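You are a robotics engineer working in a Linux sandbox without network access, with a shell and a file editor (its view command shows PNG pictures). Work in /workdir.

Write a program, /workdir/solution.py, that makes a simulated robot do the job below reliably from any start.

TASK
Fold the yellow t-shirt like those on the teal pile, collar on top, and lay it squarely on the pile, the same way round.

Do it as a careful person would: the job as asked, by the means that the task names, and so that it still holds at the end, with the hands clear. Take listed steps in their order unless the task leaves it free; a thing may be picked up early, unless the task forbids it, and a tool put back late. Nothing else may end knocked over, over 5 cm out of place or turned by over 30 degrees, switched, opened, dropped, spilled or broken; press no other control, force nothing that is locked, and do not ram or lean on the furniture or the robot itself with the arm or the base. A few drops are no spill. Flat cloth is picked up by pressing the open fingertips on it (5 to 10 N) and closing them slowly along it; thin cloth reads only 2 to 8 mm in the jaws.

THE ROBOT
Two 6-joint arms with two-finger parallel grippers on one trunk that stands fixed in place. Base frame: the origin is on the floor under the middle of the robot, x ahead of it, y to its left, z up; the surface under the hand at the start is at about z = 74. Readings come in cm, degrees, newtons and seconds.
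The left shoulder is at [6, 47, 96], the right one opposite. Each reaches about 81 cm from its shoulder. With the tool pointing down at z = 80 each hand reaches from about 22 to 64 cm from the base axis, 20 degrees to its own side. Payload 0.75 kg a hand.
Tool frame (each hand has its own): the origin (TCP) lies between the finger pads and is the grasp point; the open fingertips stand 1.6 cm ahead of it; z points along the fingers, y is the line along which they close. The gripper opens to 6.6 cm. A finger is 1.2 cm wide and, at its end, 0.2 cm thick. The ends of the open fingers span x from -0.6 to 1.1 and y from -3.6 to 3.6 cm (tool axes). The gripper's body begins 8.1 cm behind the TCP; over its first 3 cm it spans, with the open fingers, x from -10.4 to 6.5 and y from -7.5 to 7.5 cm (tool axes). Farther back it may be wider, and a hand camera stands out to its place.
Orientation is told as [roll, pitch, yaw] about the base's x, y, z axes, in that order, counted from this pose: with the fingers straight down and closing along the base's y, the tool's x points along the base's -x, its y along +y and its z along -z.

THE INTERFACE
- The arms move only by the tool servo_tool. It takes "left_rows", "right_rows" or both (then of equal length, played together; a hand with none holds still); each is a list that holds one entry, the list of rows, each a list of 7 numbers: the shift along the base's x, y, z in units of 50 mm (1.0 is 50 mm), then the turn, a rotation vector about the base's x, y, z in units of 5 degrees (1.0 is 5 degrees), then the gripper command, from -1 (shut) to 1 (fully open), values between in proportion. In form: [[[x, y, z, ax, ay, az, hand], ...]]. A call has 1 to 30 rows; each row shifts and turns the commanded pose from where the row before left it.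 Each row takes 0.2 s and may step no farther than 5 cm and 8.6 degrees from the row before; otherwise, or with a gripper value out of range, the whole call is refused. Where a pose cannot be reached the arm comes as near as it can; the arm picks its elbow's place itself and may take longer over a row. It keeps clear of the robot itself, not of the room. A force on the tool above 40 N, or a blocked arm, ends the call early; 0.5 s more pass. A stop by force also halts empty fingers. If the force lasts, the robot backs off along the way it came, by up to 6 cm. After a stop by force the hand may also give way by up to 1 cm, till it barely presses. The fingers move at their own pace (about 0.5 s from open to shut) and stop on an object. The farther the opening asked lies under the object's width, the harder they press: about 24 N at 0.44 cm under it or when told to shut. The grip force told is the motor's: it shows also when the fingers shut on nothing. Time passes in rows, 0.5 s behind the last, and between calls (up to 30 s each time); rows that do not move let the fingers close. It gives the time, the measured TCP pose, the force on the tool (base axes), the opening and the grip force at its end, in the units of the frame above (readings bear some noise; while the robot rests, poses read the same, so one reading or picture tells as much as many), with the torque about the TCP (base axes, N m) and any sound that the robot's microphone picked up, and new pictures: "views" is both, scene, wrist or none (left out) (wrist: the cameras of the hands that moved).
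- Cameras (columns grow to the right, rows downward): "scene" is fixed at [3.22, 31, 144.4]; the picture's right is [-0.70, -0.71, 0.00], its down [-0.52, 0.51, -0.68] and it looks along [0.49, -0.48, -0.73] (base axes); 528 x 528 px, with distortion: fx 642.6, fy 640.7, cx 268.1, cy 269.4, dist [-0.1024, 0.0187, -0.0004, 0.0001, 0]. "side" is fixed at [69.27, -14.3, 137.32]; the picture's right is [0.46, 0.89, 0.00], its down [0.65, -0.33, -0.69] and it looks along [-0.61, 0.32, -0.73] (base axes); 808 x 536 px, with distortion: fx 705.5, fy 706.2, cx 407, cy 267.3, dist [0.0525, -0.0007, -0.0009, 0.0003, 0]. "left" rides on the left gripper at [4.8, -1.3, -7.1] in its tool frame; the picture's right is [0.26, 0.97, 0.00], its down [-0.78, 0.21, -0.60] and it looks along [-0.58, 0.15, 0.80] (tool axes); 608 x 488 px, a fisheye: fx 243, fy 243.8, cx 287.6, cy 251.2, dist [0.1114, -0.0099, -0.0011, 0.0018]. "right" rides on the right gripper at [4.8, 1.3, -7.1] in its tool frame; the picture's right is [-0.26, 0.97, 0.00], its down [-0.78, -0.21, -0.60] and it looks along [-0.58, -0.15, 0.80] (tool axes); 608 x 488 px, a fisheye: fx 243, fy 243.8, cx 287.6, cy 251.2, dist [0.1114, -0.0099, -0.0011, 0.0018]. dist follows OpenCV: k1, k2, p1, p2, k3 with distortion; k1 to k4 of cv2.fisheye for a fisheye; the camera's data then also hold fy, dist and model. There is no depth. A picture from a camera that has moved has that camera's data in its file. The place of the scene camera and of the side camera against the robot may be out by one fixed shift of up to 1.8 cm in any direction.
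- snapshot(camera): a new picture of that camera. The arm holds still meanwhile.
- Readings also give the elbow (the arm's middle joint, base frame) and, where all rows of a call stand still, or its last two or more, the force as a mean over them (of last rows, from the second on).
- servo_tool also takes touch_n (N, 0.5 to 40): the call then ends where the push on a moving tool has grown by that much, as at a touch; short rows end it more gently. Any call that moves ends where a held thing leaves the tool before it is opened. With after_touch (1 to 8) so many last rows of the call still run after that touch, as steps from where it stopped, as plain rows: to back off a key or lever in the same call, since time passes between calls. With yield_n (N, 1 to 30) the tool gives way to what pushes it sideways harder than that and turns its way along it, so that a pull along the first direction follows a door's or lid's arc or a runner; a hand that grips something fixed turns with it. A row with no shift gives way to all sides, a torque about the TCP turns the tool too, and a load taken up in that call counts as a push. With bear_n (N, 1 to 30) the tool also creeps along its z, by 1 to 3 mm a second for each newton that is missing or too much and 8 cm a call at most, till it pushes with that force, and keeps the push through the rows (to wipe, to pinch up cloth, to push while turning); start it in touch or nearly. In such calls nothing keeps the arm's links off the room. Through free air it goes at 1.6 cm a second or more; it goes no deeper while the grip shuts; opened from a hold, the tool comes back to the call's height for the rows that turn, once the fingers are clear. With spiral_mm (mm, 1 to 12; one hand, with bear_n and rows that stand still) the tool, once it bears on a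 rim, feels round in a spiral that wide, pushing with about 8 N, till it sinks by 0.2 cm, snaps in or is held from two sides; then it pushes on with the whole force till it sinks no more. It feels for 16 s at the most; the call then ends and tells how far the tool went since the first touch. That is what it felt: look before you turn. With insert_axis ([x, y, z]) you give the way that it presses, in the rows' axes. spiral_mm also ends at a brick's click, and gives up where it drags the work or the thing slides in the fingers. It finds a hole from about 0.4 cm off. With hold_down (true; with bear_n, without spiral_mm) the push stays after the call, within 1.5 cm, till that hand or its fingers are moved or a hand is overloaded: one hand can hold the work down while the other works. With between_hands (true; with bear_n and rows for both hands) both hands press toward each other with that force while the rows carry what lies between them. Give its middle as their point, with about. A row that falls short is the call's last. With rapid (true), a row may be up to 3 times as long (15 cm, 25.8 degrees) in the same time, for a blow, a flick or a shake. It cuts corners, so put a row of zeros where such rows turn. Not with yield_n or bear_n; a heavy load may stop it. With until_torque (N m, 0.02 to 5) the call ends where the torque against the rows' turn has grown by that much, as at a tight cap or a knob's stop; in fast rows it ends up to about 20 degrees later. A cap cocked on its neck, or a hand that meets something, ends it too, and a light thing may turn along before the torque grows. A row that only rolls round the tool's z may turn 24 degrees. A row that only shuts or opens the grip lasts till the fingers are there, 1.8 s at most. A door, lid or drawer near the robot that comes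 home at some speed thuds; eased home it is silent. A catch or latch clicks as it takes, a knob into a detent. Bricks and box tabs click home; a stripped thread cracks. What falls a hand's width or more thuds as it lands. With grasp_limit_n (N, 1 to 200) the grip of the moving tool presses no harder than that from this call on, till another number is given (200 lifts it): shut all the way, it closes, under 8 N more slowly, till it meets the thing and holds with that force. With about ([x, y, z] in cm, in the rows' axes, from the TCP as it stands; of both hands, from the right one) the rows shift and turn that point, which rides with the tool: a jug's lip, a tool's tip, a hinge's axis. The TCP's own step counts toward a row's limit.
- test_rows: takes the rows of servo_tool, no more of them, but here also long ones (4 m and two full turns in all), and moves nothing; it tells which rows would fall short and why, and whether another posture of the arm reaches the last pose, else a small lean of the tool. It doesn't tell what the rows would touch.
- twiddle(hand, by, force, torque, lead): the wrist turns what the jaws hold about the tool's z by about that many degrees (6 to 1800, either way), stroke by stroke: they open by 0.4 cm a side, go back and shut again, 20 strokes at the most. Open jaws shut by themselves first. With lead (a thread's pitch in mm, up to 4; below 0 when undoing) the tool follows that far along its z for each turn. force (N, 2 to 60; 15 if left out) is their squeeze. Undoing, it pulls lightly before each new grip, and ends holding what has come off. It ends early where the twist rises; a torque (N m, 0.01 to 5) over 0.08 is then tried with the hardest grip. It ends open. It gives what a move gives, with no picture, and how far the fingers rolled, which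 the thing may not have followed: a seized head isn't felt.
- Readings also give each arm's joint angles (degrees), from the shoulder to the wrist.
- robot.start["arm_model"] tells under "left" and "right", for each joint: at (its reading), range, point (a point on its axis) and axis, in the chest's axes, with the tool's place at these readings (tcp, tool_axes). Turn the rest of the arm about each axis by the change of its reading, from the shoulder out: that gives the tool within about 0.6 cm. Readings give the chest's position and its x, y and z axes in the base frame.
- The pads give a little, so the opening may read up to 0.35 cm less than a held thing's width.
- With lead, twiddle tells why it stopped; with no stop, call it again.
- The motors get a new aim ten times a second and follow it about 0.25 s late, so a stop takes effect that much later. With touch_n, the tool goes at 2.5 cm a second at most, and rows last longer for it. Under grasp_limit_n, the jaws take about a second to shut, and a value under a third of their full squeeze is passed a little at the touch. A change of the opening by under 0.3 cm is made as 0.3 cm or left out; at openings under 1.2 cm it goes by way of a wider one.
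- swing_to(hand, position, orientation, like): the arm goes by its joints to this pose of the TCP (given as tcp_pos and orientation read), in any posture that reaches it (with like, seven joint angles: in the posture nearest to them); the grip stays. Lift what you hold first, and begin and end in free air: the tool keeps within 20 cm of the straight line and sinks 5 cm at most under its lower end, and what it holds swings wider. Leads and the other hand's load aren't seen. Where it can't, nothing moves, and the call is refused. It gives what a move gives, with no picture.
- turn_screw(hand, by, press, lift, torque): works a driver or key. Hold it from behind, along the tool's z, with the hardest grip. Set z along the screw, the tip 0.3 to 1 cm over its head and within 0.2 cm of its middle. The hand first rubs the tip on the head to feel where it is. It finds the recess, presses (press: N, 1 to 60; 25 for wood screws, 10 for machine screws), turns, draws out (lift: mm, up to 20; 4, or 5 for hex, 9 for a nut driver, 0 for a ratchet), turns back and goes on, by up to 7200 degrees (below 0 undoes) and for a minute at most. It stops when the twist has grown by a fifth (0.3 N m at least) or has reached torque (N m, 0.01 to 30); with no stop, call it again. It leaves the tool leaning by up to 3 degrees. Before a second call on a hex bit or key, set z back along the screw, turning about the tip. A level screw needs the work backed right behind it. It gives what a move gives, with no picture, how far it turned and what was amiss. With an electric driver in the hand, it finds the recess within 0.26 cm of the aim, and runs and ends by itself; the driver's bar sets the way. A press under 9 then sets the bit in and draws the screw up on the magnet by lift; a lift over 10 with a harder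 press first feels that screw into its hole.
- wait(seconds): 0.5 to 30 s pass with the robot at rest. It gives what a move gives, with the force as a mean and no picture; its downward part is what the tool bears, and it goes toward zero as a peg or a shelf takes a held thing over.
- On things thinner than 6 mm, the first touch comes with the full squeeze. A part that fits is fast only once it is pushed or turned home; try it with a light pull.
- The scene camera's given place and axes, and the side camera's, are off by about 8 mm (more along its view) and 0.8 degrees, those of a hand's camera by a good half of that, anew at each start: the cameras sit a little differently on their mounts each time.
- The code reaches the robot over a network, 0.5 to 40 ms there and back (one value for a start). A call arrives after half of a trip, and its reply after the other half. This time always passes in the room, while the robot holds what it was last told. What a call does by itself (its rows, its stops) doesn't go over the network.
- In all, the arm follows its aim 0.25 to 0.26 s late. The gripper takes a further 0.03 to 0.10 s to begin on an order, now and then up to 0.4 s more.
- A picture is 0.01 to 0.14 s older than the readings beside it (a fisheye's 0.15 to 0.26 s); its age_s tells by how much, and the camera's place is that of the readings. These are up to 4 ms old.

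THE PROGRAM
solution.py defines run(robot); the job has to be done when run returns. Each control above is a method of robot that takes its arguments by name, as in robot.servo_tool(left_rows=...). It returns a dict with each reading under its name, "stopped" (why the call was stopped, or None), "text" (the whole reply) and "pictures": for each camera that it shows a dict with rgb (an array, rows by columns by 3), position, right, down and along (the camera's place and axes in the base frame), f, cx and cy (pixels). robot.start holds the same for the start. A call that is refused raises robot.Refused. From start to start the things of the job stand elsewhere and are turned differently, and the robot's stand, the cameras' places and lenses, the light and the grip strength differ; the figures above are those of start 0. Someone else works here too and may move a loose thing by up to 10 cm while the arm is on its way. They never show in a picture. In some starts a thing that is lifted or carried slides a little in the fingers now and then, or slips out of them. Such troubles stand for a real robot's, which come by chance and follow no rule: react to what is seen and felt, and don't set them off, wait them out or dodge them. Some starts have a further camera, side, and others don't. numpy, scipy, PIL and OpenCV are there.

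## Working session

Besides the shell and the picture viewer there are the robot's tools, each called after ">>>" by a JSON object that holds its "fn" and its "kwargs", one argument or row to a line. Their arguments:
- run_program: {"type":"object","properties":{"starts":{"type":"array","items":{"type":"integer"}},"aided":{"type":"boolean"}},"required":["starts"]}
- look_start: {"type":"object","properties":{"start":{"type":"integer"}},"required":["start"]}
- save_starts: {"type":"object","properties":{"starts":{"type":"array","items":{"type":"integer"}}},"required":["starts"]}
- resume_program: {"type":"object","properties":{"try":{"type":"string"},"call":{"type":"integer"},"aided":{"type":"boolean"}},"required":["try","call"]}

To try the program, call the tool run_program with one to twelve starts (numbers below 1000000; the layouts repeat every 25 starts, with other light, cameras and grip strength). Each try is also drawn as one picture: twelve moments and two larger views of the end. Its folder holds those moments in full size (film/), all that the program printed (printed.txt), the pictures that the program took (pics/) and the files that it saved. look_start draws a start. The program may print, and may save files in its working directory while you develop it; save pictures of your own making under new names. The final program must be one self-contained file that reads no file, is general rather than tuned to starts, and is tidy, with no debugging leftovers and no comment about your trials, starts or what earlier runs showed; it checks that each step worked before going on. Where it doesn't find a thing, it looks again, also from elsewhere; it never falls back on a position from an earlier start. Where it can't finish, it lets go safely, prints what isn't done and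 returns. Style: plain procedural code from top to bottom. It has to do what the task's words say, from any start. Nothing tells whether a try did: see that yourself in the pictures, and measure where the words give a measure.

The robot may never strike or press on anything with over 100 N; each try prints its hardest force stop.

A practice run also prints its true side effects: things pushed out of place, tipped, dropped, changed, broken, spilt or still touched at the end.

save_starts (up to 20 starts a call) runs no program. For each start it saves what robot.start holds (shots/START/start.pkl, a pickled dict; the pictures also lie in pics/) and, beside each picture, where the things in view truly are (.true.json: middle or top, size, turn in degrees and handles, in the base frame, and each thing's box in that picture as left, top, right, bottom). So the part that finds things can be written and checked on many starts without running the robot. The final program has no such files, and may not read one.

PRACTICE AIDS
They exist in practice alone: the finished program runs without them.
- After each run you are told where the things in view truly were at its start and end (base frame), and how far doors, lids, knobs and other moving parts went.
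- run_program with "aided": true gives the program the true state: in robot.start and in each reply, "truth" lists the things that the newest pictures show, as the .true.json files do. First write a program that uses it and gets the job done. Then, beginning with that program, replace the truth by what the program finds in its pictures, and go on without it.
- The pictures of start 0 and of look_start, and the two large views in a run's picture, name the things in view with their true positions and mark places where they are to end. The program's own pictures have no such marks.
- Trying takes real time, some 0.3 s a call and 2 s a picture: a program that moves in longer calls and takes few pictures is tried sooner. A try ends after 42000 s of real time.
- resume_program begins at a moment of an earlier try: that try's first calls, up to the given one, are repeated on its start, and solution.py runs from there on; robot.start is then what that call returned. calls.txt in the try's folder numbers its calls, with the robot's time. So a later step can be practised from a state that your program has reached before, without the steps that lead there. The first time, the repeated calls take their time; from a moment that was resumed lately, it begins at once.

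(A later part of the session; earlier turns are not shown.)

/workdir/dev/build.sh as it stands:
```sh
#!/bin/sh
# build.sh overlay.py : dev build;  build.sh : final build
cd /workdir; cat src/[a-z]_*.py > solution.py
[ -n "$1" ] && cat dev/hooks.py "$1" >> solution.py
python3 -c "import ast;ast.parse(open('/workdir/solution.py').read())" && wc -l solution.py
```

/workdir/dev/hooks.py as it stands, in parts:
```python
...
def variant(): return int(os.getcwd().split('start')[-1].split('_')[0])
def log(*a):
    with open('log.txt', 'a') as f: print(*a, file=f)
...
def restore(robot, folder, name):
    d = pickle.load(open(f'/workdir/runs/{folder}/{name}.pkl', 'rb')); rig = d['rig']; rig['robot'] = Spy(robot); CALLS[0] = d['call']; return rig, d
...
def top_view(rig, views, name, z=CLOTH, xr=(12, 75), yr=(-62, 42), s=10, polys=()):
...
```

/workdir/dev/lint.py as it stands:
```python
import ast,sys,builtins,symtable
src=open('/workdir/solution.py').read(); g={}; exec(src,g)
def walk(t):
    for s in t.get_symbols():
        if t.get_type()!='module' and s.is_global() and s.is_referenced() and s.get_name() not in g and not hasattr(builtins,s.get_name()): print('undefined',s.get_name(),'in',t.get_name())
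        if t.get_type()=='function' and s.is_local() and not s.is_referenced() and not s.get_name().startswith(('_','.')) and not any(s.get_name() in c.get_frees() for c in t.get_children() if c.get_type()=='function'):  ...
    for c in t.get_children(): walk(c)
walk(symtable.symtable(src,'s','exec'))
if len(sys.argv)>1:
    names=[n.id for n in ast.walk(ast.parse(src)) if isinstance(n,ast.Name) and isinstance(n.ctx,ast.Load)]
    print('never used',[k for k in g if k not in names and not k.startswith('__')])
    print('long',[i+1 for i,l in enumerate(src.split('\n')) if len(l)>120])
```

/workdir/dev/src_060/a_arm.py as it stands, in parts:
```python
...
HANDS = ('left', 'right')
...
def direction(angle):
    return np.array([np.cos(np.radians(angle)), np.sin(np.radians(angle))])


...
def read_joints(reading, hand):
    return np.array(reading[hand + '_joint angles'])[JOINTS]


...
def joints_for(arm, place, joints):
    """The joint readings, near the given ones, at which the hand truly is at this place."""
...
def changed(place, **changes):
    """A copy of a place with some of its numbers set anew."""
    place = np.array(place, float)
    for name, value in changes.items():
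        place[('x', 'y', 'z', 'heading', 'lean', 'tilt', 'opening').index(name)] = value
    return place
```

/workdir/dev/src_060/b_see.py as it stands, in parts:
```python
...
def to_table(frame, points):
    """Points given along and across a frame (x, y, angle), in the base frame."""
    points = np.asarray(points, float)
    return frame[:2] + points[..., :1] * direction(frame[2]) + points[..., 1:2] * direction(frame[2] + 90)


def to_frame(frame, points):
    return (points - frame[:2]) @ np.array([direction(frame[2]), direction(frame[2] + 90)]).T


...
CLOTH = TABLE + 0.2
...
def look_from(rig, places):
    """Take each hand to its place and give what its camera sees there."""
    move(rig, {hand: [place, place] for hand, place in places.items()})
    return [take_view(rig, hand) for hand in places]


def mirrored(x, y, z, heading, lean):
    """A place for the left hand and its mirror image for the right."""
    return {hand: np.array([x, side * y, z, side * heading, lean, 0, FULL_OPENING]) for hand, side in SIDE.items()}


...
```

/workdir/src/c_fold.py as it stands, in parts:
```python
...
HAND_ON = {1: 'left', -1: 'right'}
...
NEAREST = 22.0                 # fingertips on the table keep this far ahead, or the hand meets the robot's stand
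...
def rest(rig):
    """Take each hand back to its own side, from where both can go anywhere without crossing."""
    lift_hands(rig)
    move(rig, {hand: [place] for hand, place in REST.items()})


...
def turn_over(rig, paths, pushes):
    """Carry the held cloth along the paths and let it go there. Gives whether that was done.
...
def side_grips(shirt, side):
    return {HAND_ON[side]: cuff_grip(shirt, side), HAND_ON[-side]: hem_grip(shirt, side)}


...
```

```bash
cd /workdir; cat > dev/e33.py <<'E'
HEMV = dict(slack=1.0, ahead=1.4, height=1.5, swing=0.6, end=(0, -12, 30), push=1)
def side_paths(rig, shirt, side, grips, edge):
    frame, paths = shirt['frame'], {}
    for hand, grip in grips.items():
        start = rig[hand]['place'][3:6]
        if hand == HAND_ON[side]:
            slack, ahead, height, swing = 1.2, -0.5, 1.6 + 0.7 * (-side in shirt['folds']), 0.8
            end = np.array([2 * frame[2] - start[0], 8, 0])
        else:
            slack, ahead, height, swing = (HEMV[k] for k in ('slack', 'ahead', 'height', 'swing'))
            end = np.array(HEMV['end']) * [side, 1, side]
        along, across = to_frame(frame, grip['aim']) - [0, side * grip['deeper']]
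        radius = side * across - edge - slack - 0.9 * grip['deeper']
        paths[hand] = []
        for angle in (50, 70, 90, 110, 130, 150, 165, 180):
            inward, up = radius * (direction(angle) * [-1, 1] + [1, 0])
            x, y = to_table(frame, [along + ahead, across - side * inward])
            pose = start + (end - start) * min((angle - 30) / 120, 1)
            paths[hand].append(np.array([max(x, NEAREST), y, CLOTH + height + swing * up, *pose, 0]))
    return paths
def run(robot):
    folder = f'066_start{variant()}'; L = open(f'/workdir/runs/{folder}/log.txt').read().split('\nHELD')[0]
    rig, d = restore(robot, folder, re.findall(r'SAVED (top0_\d)', L)[-1]); rig['now'] = robot.start; shirt = d['shirt']; side = -1
    for hand in HANDS:
        place = rig[hand]['place'] = np.array(re.findall(r' %s \[(.*?)\]' % hand[0], L)[-1].split(), float); j = read_joints(rig['now'], hand)
        rig[hand]['trail'] = np.clip((joints_for(rig[hand], place, j) - joints_for(rig[hand], changed(place, z=74.3), j)) / .3, -1, 1)
    inward = direction(shirt['frame'][2] - side * 90)
    turn_over(rig, side_paths(rig, shirt, side, side_grips(shirt, side), d['pile']['size'][1] / 2), {'right': 3.2 * inward, 'left': HEMV['push'] * inward})
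    rest(rig); views = look_from(rig, mirrored(30, 15, 97, 0, -3)); y = round(shirt['frame'][1])
    top_view(rig, views, 'hem', xr=(20, 48), yr=(y - 13, y + 3), s=14, z=CLOTH + .3, polys=[to_table(shirt['frame'], [[0, -9.45], [30, -9.45]])])
    print([l for l in open('log.txt') if 'TEXT' in l])
E
dev/build.sh dev/e33.py
```

```text
1457 solution.py
```

>>> {"fn": "resume_program", "kwargs": {
  "try": "066_start820",
  "call": 56
}}

```text
start 820: the program ran to its end; ended at 76 s after 7 calls; force stops 0; side effects: none; picture: runs/071_start820/film.png
truly, at the start (base frame, cm): yellow t-shirt middle [43.5, 4.5, 74.2], its own corners (two of the hem, then the upper outer ends) [[20.2, -11.9, 74.2], [20.5, 21.4, 74.2], [55.3, 29.6, 74.3], [54.7, -20.9, 74.3]], the middle of its top edge [63.8, 4.3, 74.2], 100% lying open; folded teal t-shirt middle [50.8, -39.5, 77.1], turned -69.0 degrees; folded teal t-shirt middle [52.1, -39.7, 75.0], turned -71.0 degrees
truly, at the end (base frame, cm): yellow t-shirt middle [47.0, 7.2, 74.4], its own corners (two of the hem, then the upper outer ends) [[25.3, 0.1, 76.1], [23.5, 19.7, 74.2], [58.1, 29.4, 74.2], [57.1, 10.8, 74.8]], the middle of its top edge [67.1, 4.5, 74.2], 78% lying open; folded teal t-shirt middle [50.8, -39.5, 77.1], turned -69.0 degrees; folded teal t-shirt middle [52.1, -39.7, 75.0], turned -71.0 degrees
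[]
```

>>> {"fn": "resume_program", "kwargs": {
  "try": "066_start803",
  "call": 56
}}

```text
start 803: the program ran to its end; ended at 74 s after 7 calls; force stops 0; side effects: none; picture: runs/072_start803/film.png
truly, at the start (base frame, cm): yellow t-shirt middle [42.7, 1.3, 74.2], its own corners (two of the hem, then the upper outer ends) [[19.2, -14.9, 74.2], [19.9, 18.4, 74.2], [54.7, 26.3, 74.3], [53.7, -24.2, 74.3]], the middle of its top edge [63.0, 0.9, 74.2], 100% lying open; folded teal t-shirt middle [42.5, -36.6, 77.1], turned -91.0 degrees; folded teal t-shirt middle [43.6, -37.5, 75.0], turned -94.0 degrees
truly, at the end (base frame, cm): yellow t-shirt middle [47.1, 3.9, 74.5], its own corners (two of the hem, then the upper outer ends) [[24.8, -3.8, 75.6], [24.8, 17.9, 74.2], [60.1, 25.1, 74.2], [56.8, 7.2, 75.4]], the middle of its top edge [66.8, -0.7, 74.2], 77% lying open; folded teal t-shirt middle [42.5, -36.6, 77.1], turned -91.0 degrees; folded teal t-shirt middle [43.6, -37.5, 75.0], turned -94.0 degrees
[]
```

```bash
cd /workdir && sed -i "s/^HEMV = .*/HEMV = dict(slack=1.7, ahead=1.4, height=1.5, swing=0.8, end=(0, -12, 30), push=2)/" dev/e33.py && dev/build.sh dev/e33.py
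```

```text
1457 solution.py
```

>>> {"fn": "resume_program", "kwargs": {
  "try": "066_start820",
  "call": 56
}}

```text
start 820: the program ran to its end; ended at 76 s after 7 calls; force stops 0; side effects: none; picture: runs/073_start820/film.png
truly, at the start (base frame, cm): yellow t-shirt middle [43.5, 4.5, 74.2], its own corners (two of the hem, then the upper outer ends) [[20.2, -11.9, 74.2], [20.5, 21.4, 74.2], [55.3, 29.6, 74.3], [54.7, -20.9, 74.3]], the middle of its top edge [63.8, 4.3, 74.2], 100% lying open; folded teal t-shirt middle [50.8, -39.5, 77.1], turned -69.0 degrees; folded teal t-shirt middle [52.1, -39.7, 75.0], turned -71.0 degrees
truly, at the end (base frame, cm): yellow t-shirt middle [47.0, 7.1, 74.4], its own corners (two of the hem, then the upper outer ends) [[25.3, 0.9, 75.3], [23.5, 19.7, 74.2], [58.1, 29.4, 74.2], [57.0, 10.5, 75.1]], the middle of its top edge [67.2, 4.5, 74.2], 78% lying open; folded teal t-shirt middle [50.8, -39.5, 77.1], turned -69.0 degrees; folded teal t-shirt middle [52.1, -39.7, 75.0], turned -71.0 degrees
[]
```

>>> {"fn": "resume_program", "kwargs": {
  "try": "066_start803",
  "call": 56
}}

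```text
start 803: the program ran to its end; ended at 74 s after 7 calls; force stops 0; side effects: none; picture: runs/074_start803/film.png
truly, at the start (base frame, cm): yellow t-shirt middle [42.7, 1.3, 74.2], its own corners (two of the hem, then the upper outer ends) [[19.2, -14.9, 74.2], [19.9, 18.4, 74.2], [54.7, 26.3, 74.3], [53.7, -24.2, 74.3]], the middle of its top edge [63.0, 0.9, 74.2], 100% lying open; folded teal t-shirt middle [42.5, -36.6, 77.1], turned -91.0 degrees; folded teal t-shirt middle [43.6, -37.5, 75.0], turned -94.0 degrees
truly, at the end (base frame, cm): yellow t-shirt middle [47.1, 4.5, 74.5], its own corners (two of the hem, then the upper outer ends) [[25.0, -5.1, 75.4], [24.8, 18.0, 74.2], [59.9, 25.6, 74.2], [56.3, 8.6, 75.4]], the middle of its top edge [66.9, 0.8, 74.2], 75% lying open; folded teal t-shirt middle [42.5, -36.6, 77.1], turned -91.0 degrees; folded teal t-shirt middle [43.6, -37.5, 75.0], turned -94.0 degrees
[]
```

```bash
cd /workdir && cat > dev/hemshow.py <<'E'
import sys,cv2,glob,numpy as np
out=[]
for f in sorted(glob.glob('/workdir/runs/*/hem.png')):
    n=f.split('/')[-2]
    if int(n[:3])>=int(sys.argv[1]): im=cv2.imread(f); cv2.putText(im,n,(3,385),0,.5,(0,0,255),1); out.append(im)
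cv2.imwrite('/tmp/m.png',np.hstack(out))
E
python3 dev/hemshow.py 71
```

```text
(no output)
```

View /tmp/m.png

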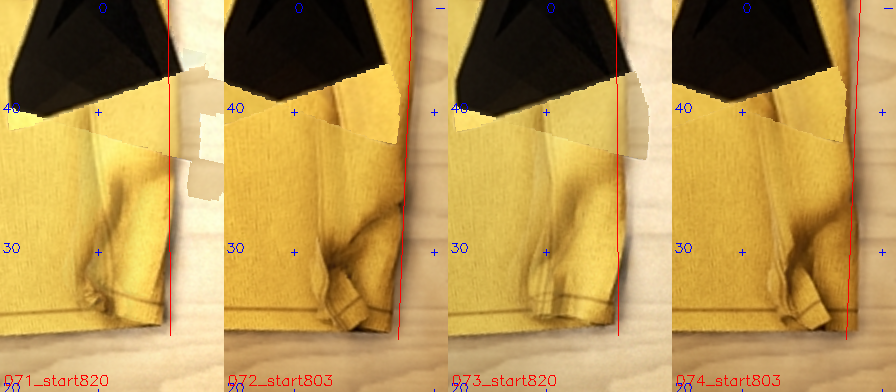

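```bash
cd /workdir; sed -i "s/^HEMV = .*/HEMV = dict(slack=1.3, ahead=1.4, height=1.5, swing=0.7, end=(0, -12, 30), push=1.5)/" dev/e33.py && dev/build.sh dev/e33.py
```

```text
1457 solution.py
```

>>> {"fn": "resume_program", "kwargs": {
  "try": "066_start800",
  "call": 56
}}

```text
start 800: the program ran to its end; ended at 73 s after 7 calls; force stops 0; side effects: none; picture: runs/075_start800/film.png
truly, at the start (base frame, cm): yellow t-shirt middle [42.2, 4.2, 74.2], its own corners (two of the hem, then the upper outer ends) [[19.1, -12.6, 74.2], [19.0, 20.7, 74.2], [53.6, 29.5, 74.3], [53.8, -21.0, 74.3]], the middle of its top edge [62.5, 4.3, 74.2], 100% lying open; folded teal t-shirt middle [37.1, -42.4, 77.1], turned -88.0 degrees
truly, at the end (base frame, cm): yellow t-shirt middle [46.3, 7.2, 74.5], its own corners (two of the hem, then the upper outer ends) [[24.0, -0.4, 75.8], [23.0, 19.7, 74.2], [57.6, 29.3, 74.2], [56.0, 10.9, 75.6]], the middle of its top edge [66.5, 4.1, 74.2], 77% lying open; folded teal t-shirt middle [37.1, -42.4, 77.1], turned -88.0 degrees; folded teal t-shirt middle [38.2, -43.1, 75.0], turned -90.0 degrees
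[]
```

>>> {"fn": "resume_program", "kwargs": {
  "try": "066_start824",
  "call": 70
}}

```text
start 824: the program ran to its end; ended at 100 s after 7 calls; force stops 0; side effects: none; picture: runs/076_start824/film.png
truly, at the start (base frame, cm): yellow t-shirt middle [42.9, 7.4, 74.2], its own corners (two of the hem, then the upper outer ends) [[20.0, -9.6, 74.2], [19.5, 23.7, 74.2], [54.0, 32.8, 74.3], [54.8, -17.6, 74.3]], the middle of its top edge [63.2, 7.7, 74.2], 100% lying open; folded teal t-shirt middle [35.1, -33.6, 77.1], turned -118.0 degrees; folded teal t-shirt middle [35.5, -34.3, 75.0], turned -120.0 degrees; stand mixer middle [80.0, 63.0, 105.2], turned 90.0 degrees
truly, at the end (base frame, cm): yellow t-shirt middle [46.3, 7.1, 74.5], its own corners (two of the hem, then the upper outer ends) [[24.8, -1.8, 76.6], [22.8, 19.4, 74.2], [57.2, 29.6, 74.2], [56.1, 9.6, 75.4]], the middle of its top edge [66.4, 4.5, 74.2], 78% lying open; folded teal t-shirt middle [35.1, -33.6, 77.1], turned -118.0 degrees; folded teal t-shirt middle [35.5, -34.3, 75.0], turned -120.0 degrees
[]
```

>>> {"fn": "resume_program", "kwargs": {
  "try": "066_start807",
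  "call": 56
}}

```text
start 807: the program ran to its end; ended at 74 s after 7 calls; force stops 0; side effects: none; picture: runs/077_start807/film.png
truly, at the start (base frame, cm): yellow t-shirt middle [42.9, 1.9, 74.2], its own corners (two of the hem, then the upper outer ends) [[18.5, -12.7, 74.2], [21.2, 20.4, 74.2], [56.4, 26.2, 74.3], [52.3, -24.1, 74.3]], the middle of its top edge [63.1, 0.3, 74.2], 100% lying open; folded teal t-shirt middle [38.7, -39.4, 77.1], turned -81.0 degrees; folded teal t-shirt middle [40.0, -39.5, 75.0], turned -84.0 degrees
truly, at the end (base frame, cm): yellow t-shirt middle [47.5, 4.1, 74.5], its own corners (two of the hem, then the upper outer ends) [[25.3, -1.5, 75.1], [25.5, 19.0, 74.2], [60.8, 25.5, 74.2], [57.1, 4.6, 76.7]], the middle of its top edge [67.4, -0.2, 74.2], 79% lying open; folded teal t-shirt middle [38.7, -39.4, 77.1], turned -81.0 degrees; folded teal t-shirt middle [40.0, -39.5, 75.0], turned -84.0 degrees
[]
```

>>> {"fn": "resume_program", "kwargs": {
  "try": "066_start821",
  "call": 56
}}

```text
start 821: the program ran to its end; ended at 76 s after 7 calls; force stops 0; side effects: none; picture: runs/078_start821/film.png
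truly, at the start (base frame, cm): yellow t-shirt middle [43.9, 4.4, 74.2], its own corners (two of the hem, then the upper outer ends) [[19.0, -9.5, 74.2], [22.8, 23.6, 74.2], [58.2, 28.2, 74.3], [52.4, -22.0, 74.3]], the middle of its top edge [64.1, 2.1, 74.2], 100% lying open; folded teal t-shirt middle [35.8, -42.1, 77.1], turned -80.0 degrees; folded teal t-shirt middle [37.2, -42.0, 75.0], turned -82.0 degrees
truly, at the end (base frame, cm): yellow t-shirt middle [47.8, 7.6, 74.5], its own corners (two of the hem, then the upper outer ends) [[25.1, 1.2, 75.0], [25.5, 22.2, 74.2], [60.6, 28.6, 74.2], [58.6, 6.8, 77.3]], the middle of its top edge [67.7, 3.9, 74.2], 78% lying open; folded teal t-shirt middle [35.8, -42.1, 77.1], turned -80.0 degrees; folded teal t-shirt middle [37.2, -42.0, 75.0], turned -82.0 degrees
[]
```

```bash
cd /workdir && python3 dev/hemshow.py 75
```

```text
(no output)
```

View /tmp/m.png

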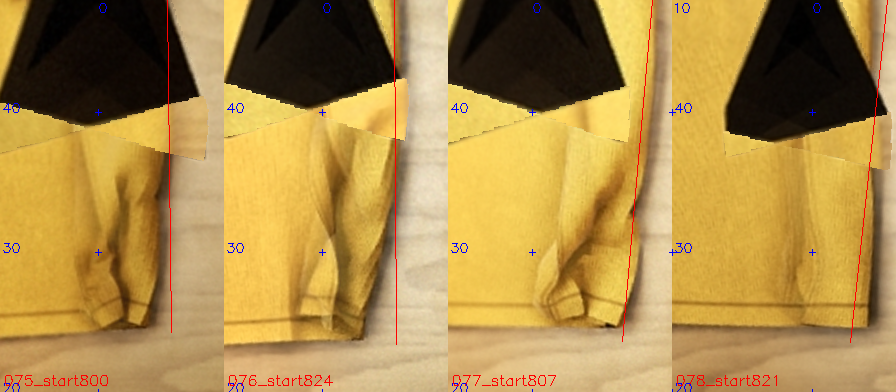

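```bash
cd /workdir && cat dev/build.sh && dev/build.sh && python3 dev/lint.py x | grep -v "^unused"; diff -r src dev/src_060; md5sum solution.py; wc solution.py
```

```text
#!/bin/sh
# build.sh overlay.py : dev build;  build.sh : final build
cd /workdir; cat src/[a-z]_*.py > solution.py
[ -n "$1" ] && cat dev/hooks.py "$1" >> solution.py
python3 -c "import ast;ast.parse(open('/workdir/solution.py').read())" && wc -l solution.py
1296 solution.py
never used ['ARMPIT', 'run']
long []
diff -r src/c_fold.py dev/src_060/c_fold.py
421,424c421
<     """The paths on which the hands bring the shoulders to the hem, turning as the cloth does.
< 
<     They run low, so the sleeves stay in, and come down only at the end, so the lower half is not dragged along.
<     """
---
>     """The low paths on which the hands bring the shoulders to the hem, turning as the cloth does."""
428,433c425,429
<         landing = 4.5 + grips[hand]['deeper']
<         stations = ((along - 0.5, 3.3, 45, 35), (along - 3, 5.5, 45, 35), (along - 8, 8, 65, 35),
<                     (along - 20, 8, 90, 35), (landing + 9, 8.3, 122, 42), (landing + 5, 8, 140, 52),
<                     (landing + 0.8, 6.8, 140, 52), (landing, 2.5, 120, 35))
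<         paths[hand] = [np.array([*to_table(frame, [ahead, across]), CLOTH + up, frame[2] - side * heading, lean, 0, 0])
<                        for ahead, up, heading, lean in stations]
---
>         landing = max(0, NEAREST - frame[0]) + 2 + grips[hand]['deeper']
>         stations = ((along - 0.5, 3.3, 45), (along - 3, 5.5, 45), (along - 8, 8, 65), (along - 20, 8, 90),
>                     (landing + 9, 7, 120), (landing + 3.5, 5, 120), (landing, 2.5, 120))
>         paths[hand] = [np.array([*to_table(frame, [ahead, across]), CLOTH + up, frame[2] - side * heading, 35, 0, 0])
>                        for ahead, up, heading in stations]
0b50870e0776785e4a24e7f1508b7a74  solution.py
 1296  8182 63529 solution.py
```

```bash
cd /workdir && cat src/a_arm.py src/b_see.py
```

```text
"""Fold the yellow t-shirt like those on the teal pile and lay it on the pile.

Lengths are in cm and angles in degrees. A hand's place is seven numbers: the fingertips' x, y, z,
the heading, the lean of the fingers towards it, their tilt along the closing line, and the opening.
"""
import re

import cv2
import numpy as np
from scipy.optimize import least_squares
from scipy.spatial.transform import Rotation

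HANDS = ('left', 'right')
SIDE = {'left': 1, 'right': -1}
TABLE = 74.0
FULL_OPENING = 6.6
TIP = 1.6                      # fingertips ahead of the TCP
WRIST = 21.6                   # wrist centre behind the fingertips
WRIST_REACH = 58.0             # of the wrist centre from the shoulder
ARM_LENGTH = 60.6
LOWEST_UPPER_ARM = 12.5
MOST_LEAN = 47
DOWN = np.diag([-1.0, 1.0, -1.0])
JOINTS = [0, 1, 3, 4, 5, 6]    # the readings that belong to a joint
DROOP = np.array([0.0, 0.45, 0.35, 0.0, 0.0, 0.0])       # a joint settles this far past its command
FRICTION = np.array([0.12, 1.0, 0.55, 0.2, 0.3, 0.0])    # and trails it by this much
# Spread of an arm's flaws: camera turn (3) and shift (3), joint offsets (6), sag of three joints.
FLAW_SPREAD = np.array([0.5] * 3 + [0.6] * 3 + [1.5] * 3 + [3.0] * 3 + [1.0] * 3)


# ---------------------------------------------------------------- the arms

def turn(vector):
    return Rotation.from_rotvec(vector, degrees=True).as_matrix()


def turn_between(old, new):
    return Rotation.from_matrix(new @ old.T).as_rotvec(degrees=True)


def direction(angle):
    return np.array([np.cos(np.radians(angle)), np.sin(np.radians(angle))])


def bearing(vector):
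    return np.degrees(np.arctan2(vector[1], vector[0]))


def read_pose(reading, hand):
    axes = Rotation.from_euler('xyz', reading[hand + '_orientation'], degrees=True).as_matrix() @ DOWN
    return np.array(reading[hand + '_tcp_pos']), axes


def read_joints(reading, hand):
    return np.array(reading[hand + '_joint angles'])[JOINTS]


def make_arm(start, hand):
    model = start['arm_model'][hand]
    chest = np.array(start['chest position'])
    axes = np.array(model['axis'])[JOINTS]
    tcp, tool = read_pose(start, hand)
    return {'at': np.array(model['at'])[JOINTS], 'range': np.array(model['range'])[JOINTS],
            'points': np.array(model['point'])[JOINTS] + chest,
            'axes': axes / np.linalg.norm(axes, axis=1)[:, None], 'tcp': tcp, 'tool': tool,
            'flaws': np.zeros(len(FLAW_SPREAD)), 'trail': np.zeros(6), 'yellow limits': [],
            'place': np.r_[tcp + TIP * tool[:, 2], 0, 0, 0, FULL_OPENING]}


def chain(arm, joints):
    """The TCP, the tool's axes, and for each joint its axis and the TCP's motion per radian."""
    rotation, shift, axes, points = np.eye(3), np.zeros(3), [], []
    for axis, point, step in zip(arm['axes'], arm['points'], turn(arm['axes'] * (joints - arm['at'])[:, None])):
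        axes.append(rotation @ axis)
        points.append(rotation @ point + shift)
        shift = shift + rotation @ (point - step @ point)
        rotation = rotation @ step
    tcp = rotation @ arm['tcp'] + shift
    return tcp, rotation @ arm['tool'], np.array(axes), np.cross(axes, tcp - np.array(points))


def joint_error(flaws, motion):
    """How far the joints truly stand from their readings."""
    error = flaws[6:12].copy()
    error[[1, 2, 4]] -= flaws[12:15] * motion[[1, 2, 4], 2] / [50, 30, 20]
    return error


def tool_axes(place):
    return Rotation.from_euler('ZYX', [place[3], -place[4], place[5]], degrees=True).as_matrix() @ DOWN


def within_reach(arm, tip, tool):
    """Whether the arm gets its fingertips there with the elbow bent and the shoulder short of its stop."""
    wrist = tip - WRIST * tool[:, 2] - arm['points'][1]
    span = np.linalg.norm(wrist)
    if span > WRIST_REACH:
        return False
    upper_arm = np.degrees(np.arcsin(wrist[2] / span) + np.arccos(span / ARM_LENGTH))
    return upper_arm + arm['flaws'][7] + 1.4 * arm['flaws'][12] > LOWEST_UPPER_ARM


def lean_to_reach(rig, hand, place):
    """The place, leaning along its heading as much as the arm needs to get there."""
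    arm, place = rig[hand], np.array(place, float)
    away = np.sign(direction(place[3]) @ (place[:2] - arm['points'][1, :2]))
    while not within_reach(arm, place[:3], tool_axes(place)) and away * place[4] < MOST_LEAN:
        place[4] += 0.5 * away
    return place


def pose_at(arm, place):
    """The TCP and the tool's axes at a place, leaning away from the shoulder if the arm needs it."""
    tool = tool_axes(place)
    step = turn(np.r_[0.5 * direction(bearing(place[:2] - arm['points'][1, :2]) - 90), 0])
    while not within_reach(arm, place[:3], tool) and tool[2, 2] < -0.6:
        tool = step @ tool
    return place[:3] - TIP * tool[:, 2], tool


def joints_for(arm, place, joints):
    """The joint readings, near the given ones, at which the hand truly is at this place."""
    goal, goal_tool = pose_at(arm, place)
    for _ in range(40):
        tcp, tool, axes, motion = chain(arm, joints)
        miss = np.r_[goal - tcp, 20 * np.radians(turn_between(tool, goal_tool))]
        if np.abs(miss).max() < 0.005:
            break
        slope = np.r_[motion.T, 20 * axes.T]
        step = np.degrees(np.linalg.solve(slope.T @ slope + 0.5 * np.eye(6), slope.T @ miss))
        joints = np.clip(joints + step * min(1, 10 / np.abs(step).max()), *(arm['range'] + [3, -3]).T)
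    return joints - joint_error(arm['flaws'], motion)


def fingertips(rig, hand):
    """Where the fingertips truly are."""
    arm, joints = rig[hand], read_joints(rig['now'], hand)
    tcp, tool = chain(arm, joints + joint_error(arm['flaws'], chain(arm, joints)[3]))[:2]
    return tcp + TIP * tool[:, 2]


def grip_command(opening):
    return float(np.clip(2 * opening / FULL_OPENING - 1, -1, 1))


def rows_along(rig, hand, places):
    """Rows that lead the hand from where it is through the places, allowing for droop and friction."""
    arm = rig[hand]
    joints = read_joints(rig['now'], hand)
    tcp, tool = chain(arm, joints - DROOP + FRICTION * arm['trail'])[:2]
    rows = []
    for place in places:
        ahead = joints_for(arm, place, joints)
        arm['trail'] = np.clip(arm['trail'] + (ahead - joints) / 0.3, -1, 1)
        next_tcp, next_tool = chain(arm, ahead - DROOP + FRICTION * arm['trail'])[:2]
        rows.append([*(next_tcp - tcp) / 5, *turn_between(tool, next_tool) / 5, grip_command(place[6])])
        joints, tcp, tool = ahead, next_tcp, next_tool
    return np.array(rows)


def play(rig, rows, **options):
    """Play each hand's rows in one call. Gives the number of rows that ran."""
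    rig['now'] = rig['robot'].servo_tool(**{hand + '_rows': [r.tolist()] for hand, r in rows.items()}, **options)
    last = re.search(r'(?:out of reach[^\n]*?|stopped in )row (\d+)', rig['now']['text'])
    return int(last.group(1)) if last else len(next(iter(rows.values())))


def hindered(reply):
    """Whether a call was stopped, or kept a hand well short of its aim."""
    short = max(map(float, re.findall(r'short by ([\d.]+) cm', reply['text'])), default=0)
    return bool(reply['stopped']) or 'the other arm' in reply['text'] or short > 2


def follow(rig, paths, pace, **options):
    """Lead each hand through its list of places, by at most pace cm a row. Gives how many of them were reached."""
    paths = {hand: np.array([rig[hand]['place'], *path], float) for hand, path in paths.items()}
    legs = np.array([np.diff(path, axis=0) for path in paths.values()])
    sizes = np.maximum(np.linalg.norm(legs[..., :3], axis=2) / pace, np.linalg.norm(legs[..., 3:6], axis=2) / 7.5)
    counts = np.maximum(np.ceil(sizes.max(axis=0)), 1).astype(int)
    places = {hand: np.concatenate([np.linspace(a, b, n + 1)[1:] for a, b, n in zip(path, path[1:], counts)])
              for hand, path in paths.items()}
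    done = 0
    while done < counts.sum():
        rows = {hand: rows_along(rig, hand, way[done:done + 30]) for hand, way in places.items()}
        sizes = [np.maximum(np.linalg.norm(r[:, :3], axis=1) / 0.98, np.linalg.norm(r[:, 3:6], axis=1) / 1.7)
                 for r in rows.values()]
        parts = np.clip(np.ceil(np.max(sizes, axis=0)), 1, 30).astype(int)
        ends = np.cumsum(parts)
        count = ends[ends <= 30][-1]
        rows = {hand: np.repeat(np.c_[r[:, :6] / parts[:, None], r[:, 6]], parts, axis=0)[:count]
                for hand, r in rows.items()}
        done += 1 + np.searchsorted(ends, play(rig, rows, **options))
        for hand, way in places.items():
            rig[hand]['place'] = way[done - 1]
        if hindered(rig['now']):
            settle(rig, places)
            return np.searchsorted(np.cumsum(counts), done)
    return len(counts)


def settle(rig, hands):
    """Take where the fingertips have got to as the place that the hands go on from."""
    for hand in hands:
        rig[hand]['place'] = np.r_[fingertips(rig, hand), rig[hand]['place'][3:]]


def move(rig, paths, pace=4.0, **options):
    """Follow the paths to their end."""
    if follow(rig, paths, pace, **options) < len(next(iter(paths.values()))):
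        raise RuntimeError('an arm was stopped on its way')


def changed(place, **changes):
    """A copy of a place with some of its numbers set anew."""
    place = np.array(place, float)
    for name, value in changes.items():
        place[('x', 'y', 'z', 'heading', 'lean', 'tilt', 'opening').index(name)] = value
    return place


# ---------------------------------------------------------------- the hand cameras

def colour_masks(rgb, limits):
    """Which pixels show yellow cloth, bare wood and teal cloth. The first pictures add to the limits for yellow."""
    image = cv2.GaussianBlur(rgb.astype(np.float32), (0, 0), 1.0) + 3
    red, green, blue = np.moveaxis(np.log(image), 2, 0)
    warm = (image.max(axis=2) > 70) & (red - green > -0.03) & (red - blue > 0.15)
    yellowness = np.clip((2 * green - red - blue) * 200 + 60, 0, 255).astype(np.uint8)
    if len(limits) < 5 and warm.any():
        limits.append(cv2.threshold(yellowness[warm], 0, 255, cv2.THRESH_OTSU)[0])
    limit = np.median(limits or 255)
    masks = warm & (yellowness > limit), (image.max(axis=2) > 25) & (red - green < -0.2)
    yellow, teal = (~large_patches(~large_patches(mask, 300), 1000) for mask in masks)
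    return yellow, warm & ~yellow & ~teal, teal


def large_patches(mask, least):
    mask = cv2.morphologyEx(mask.astype(np.uint8), cv2.MORPH_OPEN, np.ones((3, 3), np.uint8))
    _, labels, stats, _ = cv2.connectedComponentsWithStats(mask)
    return (stats[:, cv2.CC_STAT_AREA] > least)[labels] & (mask > 0)


def border_pixels(inside, outside):
    """Pixels on the border of one mask, where it meets the other and nothing hides it."""
    hidden = cv2.morphologyEx((~inside & ~outside).astype(np.uint8), cv2.MORPH_OPEN, np.ones((3, 3), np.uint8))
    hidden[[0, -1]] = hidden[:, [0, -1]] = 1
    cross = cv2.getStructuringElement(cv2.MORPH_CROSS, (3, 3))
    border = cv2.morphologyEx(inside.astype(np.uint8), cv2.MORPH_GRADIENT, cross) > 0
    return np.argwhere(border & (cv2.dilate(hidden, np.ones((9, 9), np.uint8)) == 0))[:, ::-1].astype(float)


def pixel_rays(picture, pixels):
    """Unit rays, in the camera's own axes, through pixels of a fisheye picture."""
    flat = (pixels - [picture['cx'], picture['cy']]) / [picture['f'], picture['fy']]
    radius = np.linalg.norm(flat, axis=1) + 1e-9
    angle = radius.copy()
    for _ in range(20):
        angle = radius / np.polyval([*picture['dist'][::-1], 1], angle ** 2)
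    return np.c_[flat * (np.sin(angle) / radius)[:, None], np.cos(angle)]


def take_view(rig, hand):
    picture = rig['robot'].snapshot(camera=hand)['pictures'][hand]
    return make_view(rig, hand, picture, rig['now'])


def make_view(rig, hand, picture, reading):
    tcp, tool = read_pose(reading, hand)
    joints = read_joints(reading, hand)
    yellow, wood, teal = colour_masks(picture['rgb'], rig[hand]['yellow limits'])
    axes = np.array([picture['right'], picture['down'], picture['along']])
    view = {'hand': hand, 'picture': picture, 'joints': joints, 'motion': chain(rig[hand], joints)[3],
            'mount': (np.array(picture['position']) - tcp) @ tool, 'axes': axes @ tool,
            'yellow': yellow, 'wood': wood, 'teal': teal}
    for name, inside, outside in (('yellow', yellow, wood | teal), ('teal', teal, wood)):
        rays = pixel_rays(picture, border_pixels(inside, outside))
        view[name + ' rays'] = rays[rays @ axes[:, 2] < -0.4]
    return view


def camera_pose(rig, view, flaws=None):
    """The true place and axes (as rows) of the camera that took a view."""
    arm = rig[view['hand']]
    flaws = arm['flaws'] if flaws is None else flaws
    tcp, tool = chain(arm, view['joints'] + joint_error(flaws, view['motion']))[:2]
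    return tcp + tool @ (view['mount'] + flaws[3:6]), view['axes'] @ (tool @ turn(flaws[:3])).T


def on_level(camera, rays, height):
    """Where rays meet a level plane, and how many cm there a pixel's error makes."""
    origin, axes = camera
    rays = rays @ axes
    distance = (height - origin[2]) / rays[:, 2]
    return origin[:2] + rays[:, :2] * distance[:, None], distance / np.sqrt(np.abs(rays[:, 2])) / 243


def pixels_of(rig, view, points):
    origin, axes = camera_pose(rig, view)
    picture, local = view['picture'], (points - origin) @ axes.T
    radius = np.hypot(local[..., 0], local[..., 1]) + 1e-9
    angle = np.arctan2(radius, local[..., 2])
    scale = angle * np.polyval([*picture['dist'][::-1], 1], angle ** 2) / radius
    pixels = local[..., :2] * scale[..., None] * [picture['f'], picture['fy']] + [picture['cx'], picture['cy']]
    return pixels.astype(np.float32)


def share_of(rig, views, colour, points):
    """For each point, the share of the views seeing it in which it has the colour (nan if none does)."""
    votes = np.zeros((2, *points.shape[:-1]))
    for view in views:
        pixels = pixels_of(rig, view, points)
        for vote, mask in zip(votes, (view[colour], view['yellow'] | view['wood'] | view['teal'])):
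            vote += cv2.remap(mask.astype(np.uint8), pixels, None, cv2.INTER_NEAREST)
    return votes[0] / np.where(votes[1] > 0, votes[1], np.nan)


def patch_of(rig, views, colour, height):
    """The points, half a cm apart, of the largest patch of a colour on the table; None if there is none."""
    grid = np.stack(np.meshgrid(np.arange(12, 85, 0.5), np.arange(-75, 55, 0.5), [height], indexing='ij'), -1)[:, :, 0]
    mask = (np.nan_to_num(share_of(rig, views, colour, grid)) > 0.5).astype(np.uint8)
    count, labels, stats, _ = cv2.connectedComponentsWithStats(mask)
    if count < 2 or stats[1:, cv2.CC_STAT_AREA].max() < 600:
        return None
    return grid[labels == 1 + stats[1:, cv2.CC_STAT_AREA].argmax()][:, :2]


def to_table(frame, points):
    """Points given along and across a frame (x, y, angle), in the base frame."""
    points = np.asarray(points, float)
    return frame[:2] + points[..., :1] * direction(frame[2]) + points[..., 1:2] * direction(frame[2] + 90)


def to_frame(frame, points):
    return (points - frame[:2]) @ np.array([direction(frame[2]), direction(frame[2] + 90)]).T


def beyond(polygon, points):
    """Distance of points from a clockwise polygon's edge, positive outside."""
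    sides = np.roll(polygon, -1, axis=0) - polygon
    offsets = points[:, None] - polygon
    along = np.clip((offsets * sides).sum(axis=2) / ((sides ** 2).sum(axis=1) + 1e-9), 0, 1)
    offsets = offsets - along[..., None] * sides
    nearest = np.linalg.norm(offsets, axis=2).argmin(axis=1)
    offsets, sides = offsets[np.arange(len(points)), nearest], sides[nearest]
    return np.linalg.norm(offsets, axis=1) * np.sign(sides[:, 0] * offsets[:, 1] - sides[:, 1] * offsets[:, 0])


def robust_fit(misses, guess, spread):
    """The numbers near a guess that make the misses (in pixels) small, whatever a few stray ones say."""
    def cost(steps, scale):
        miss = misses(guess + steps * spread) / scale
        return np.r_[np.sign(miss) * np.sqrt(np.log1p(miss ** 2)) * scale / 1.5, steps]

    steps = np.zeros(len(guess))
    for scale in (15, 4, 1.5):
        steps = least_squares(cost, steps, args=(scale,), max_nfev=12).x
    return guess + steps * spread


def some(rays, count):
    return rays[::max(1, len(rays) // count)]


def edge_points(rig, views, colour, height):
    """Points on the edges of the cloth of a colour, and how far out each may be."""
    found = [on_level(camera_pose(rig, view), some(view[colour + ' rays'], 200), height) for view in views]
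    points, grain = (np.concatenate(part) for part in zip(*found))
    return points, grain + 0.1


def edge_near(rig, views, point, outward, height):
    """Where a line in an outward direction leaves the yellow cloth, near a point; that point if it meets none."""
    steps = np.arange(-3, 3, 0.1)
    sideways = np.array([-outward[1], outward[0]]) * np.array([-0.3, 0, 0.3])[:, None, None]
    points = np.concatenate([point + steps[:, None] * outward + sideways, np.full((3, len(steps), 1), height)], axis=2)
    votes = np.nan_to_num(share_of(rig, views, 'yellow', points) - 0.5).sum(axis=0)
    last = np.argmax(np.cumsum(votes) - 0.02 * np.abs(steps))
    return point + steps[last] * outward if last else point


# ---------------------------------------------------------------- the shirt

# Half the outline of a t-shirt, along it from the hem and across it from its middle.
HEM, ARMPIT, CUFF_LOW, CUFF_HIGH, SHOULDER, COLLAR = range(6)
HALF_SHIRT = np.array([[0, 16.9], [26.9, 16.9], [25.2, 20.8], [34.7, 26.8], [40.4, 17.2], [45.0, 6.1],
                       [46.0, 5.7], [44.6, 3.0], [44.35, 0]])
WAIST = 22.0
CLOTH = TABLE + 0.2
FINGER_CORNERS = np.array([[0.85, -3.33], [0.85, 3.33]])     # in the tool's x and y


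def shirt_outline(half):
    return np.r_[half, half[-2::-1] * [1, -1]]


def rough_frame(patch, outline, angles):
    """The frame, at one of the angles, in which an outline best covers a patch."""
    moments = cv2.moments(outline.astype(np.float32))
    middle = np.array([moments['m10'], moments['m01']]) / moments['m00']
    frames = [np.r_[patch.mean(axis=0) - to_table(np.array([0, 0, angle]), middle), angle] for angle in angles]
    return min(frames, key=lambda frame: np.maximum(beyond(outline, to_frame(frame, patch[::7])), 0).sum())


def finger_rays(views):
    """Rays to the two corners of the open fingertips that are nearest to the camera of these views."""
    view = views[0]
    bright = cv2.GaussianBlur(np.max([each['picture']['rgb'].max(axis=2) for each in views], axis=0), (0, 0), 0.7)
    rays = pixel_rays(view['picture'], np.argwhere(bright < 0.55 * np.percentile(bright, 80))[:, ::-1].astype(float))
    rays = rays[rays @ view['axes'][:, 2] > 0.5]
    x, y = on_level((view['mount'], view['axes']), rays, TIP)[0].T
    return rays[[np.argmax(np.where((side * y > 0) & (x < 4), x - 0.7 * np.abs(y), -np.inf)) for side in (-1, 1)]]


def calibrate(rig, views, frame):
    """Fit both arms' flaws and the flat shirt's frame and size to the views. Gives frame, half outline, miss."""
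    rays = [some(view['yellow rays'], 60) for view in views]
    own = {hand: [view for view in views if view['hand'] == hand] for hand in HANDS}
    corners = {hand: finger_rays(own[hand]) for hand in HANDS}

    def misses(numbers):
        flaws = dict(zip(HANDS, numbers[5:].reshape(2, -1)))
        found = [on_level(camera_pose(rig, view, flaws[view['hand']]), r, CLOTH) for view, r in zip(views, rays)]
        points, grain = (np.concatenate(part) for part in zip(*found))
        result = [beyond(shirt_outline(HALF_SHIRT * numbers[3:5]), to_frame(numbers, points)) / grain]
        for hand, (view, *_) in own.items():
            camera = view['mount'] + flaws[hand][3:6], view['axes'] @ turn(flaws[hand][:3]).T
            result += [(on_level(camera, corners[hand], TIP)[0] - FINGER_CORNERS).ravel() / 0.08] * 8
        return np.concatenate(result)

    guess = np.r_[frame, 1, 1, np.zeros(2 * len(FLAW_SPREAD))]
    numbers = robust_fit(misses, guess, np.r_[5, 5, 10, 0.01, 0.01, FLAW_SPREAD, FLAW_SPREAD])
    for hand, flaws in zip(HANDS, numbers[5:].reshape(2, -1)):
        rig[hand]['flaws'] = flaws
    return numbers[:3], HALF_SHIRT * numbers[3:5], np.percentile(np.abs(misses(numbers)), 75)


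def look_from(rig, places):
    """Take each hand to its place and give what its camera sees there."""
    move(rig, {hand: [place, place] for hand, place in places.items()})
    return [take_view(rig, hand) for hand in places]


def mirrored(x, y, z, heading, lean):
    """A place for the left hand and its mirror image for the right."""
    return {hand: np.array([x, side * y, z, side * heading, lean, 0, FULL_OPENING]) for hand, side in SIDE.items()}


SURVEY = [(34, 17, 100, 10, 10), (47, 15, 91, 35, 0), (54, 12, 92, -35, 30), (31, 13, 88, -70, 20),
          (30, 17, 94, 20, -10), (44, 15, 98, -15, 15)]


def survey(rig):
    """Look over the table, and measure the arms' flaws against the flat shirt. Gives the shirt and the views."""
    for offset in (0, 0, 12):
        views = [view for x, y, *more in SURVEY for view in look_from(rig, mirrored(x + offset / 2, y + offset, *more))]
        patch = patch_of(rig, views, 'yellow', CLOTH)
        if patch is None:
            continue
        frame, half, miss = calibrate(rig, views, rough_frame(patch, shirt_outline(HALF_SHIRT), range(-180, 180, 5)))
        if miss < 2.5:
            leftmost = to_table(frame, half[CUFF_HIGH])[1]
            return {'frame': frame, 'flat': half, 'half': half, 'folds': {}, 'leftmost': leftmost}, views
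    raise RuntimeError('the yellow shirt was not found lying flat')


def folded_outline(half, folds):
    """The shirt's outline with its sides folded in; folds gives a side's distance at hem, waist and shoulder."""
    halves = []
    for side in (1, -1):
        points = half
        if side in folds:
            near, middle, far = folds[side]
            shoulder = np.interp(far, half[[COLLAR, SHOULDER], 1], half[[COLLAR, SHOULDER], 0])
            points = np.r_[[[0, near], [WAIST, middle], [shoulder, far]], half[COLLAR:]]
        halves.append(points * [1, side])
    return np.r_[halves[0], halves[1][-2::-1]]


def locate_shirt(rig, views, shirt, frame):
    """Fit the shirt's frame, from a guess, its slack and its fold lines to the views. Gives them with the miss."""
    points, grain = edge_points(rig, views, 'yellow', CLOTH + 0.15 * len(shirt['folds']))

    def unpack(numbers):
        half, folds = shirt['flat'] * [numbers[3], 1], dict(zip(shirt['folds'], numbers[4:].reshape(-1, 3)))
        return {'frame': numbers[:3], 'half': half, 'folds': folds,
                'outline': to_table(numbers[:3], folded_outline(half, folds))}

    def misses(numbers):
        return beyond(unpack(numbers)['outline'], points) / grain

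    guess = np.r_[frame, 1, np.ravel(list(shirt['folds'].values()))]
    numbers = robust_fit(misses, guess, np.r_[5, 5, 10, 0.02, np.full(len(guess) - 4, 0.5)])
    return {**unpack(numbers), 'miss': np.percentile(np.abs(misses(numbers)), 75)}


def lies_as_seen(rig, views, colour, outline, height, leeway):
    """Whether the edges of a colour near the hands are where an outline on the table says."""
    points, grain = edge_points(rig, views, colour, height)
    near = np.argsort(grain)[:max(60, np.sum(grain < 0.22))]
    return len(near) > 20 and np.percentile(np.abs(beyond(outline, points[near])), 60) < leeway
```

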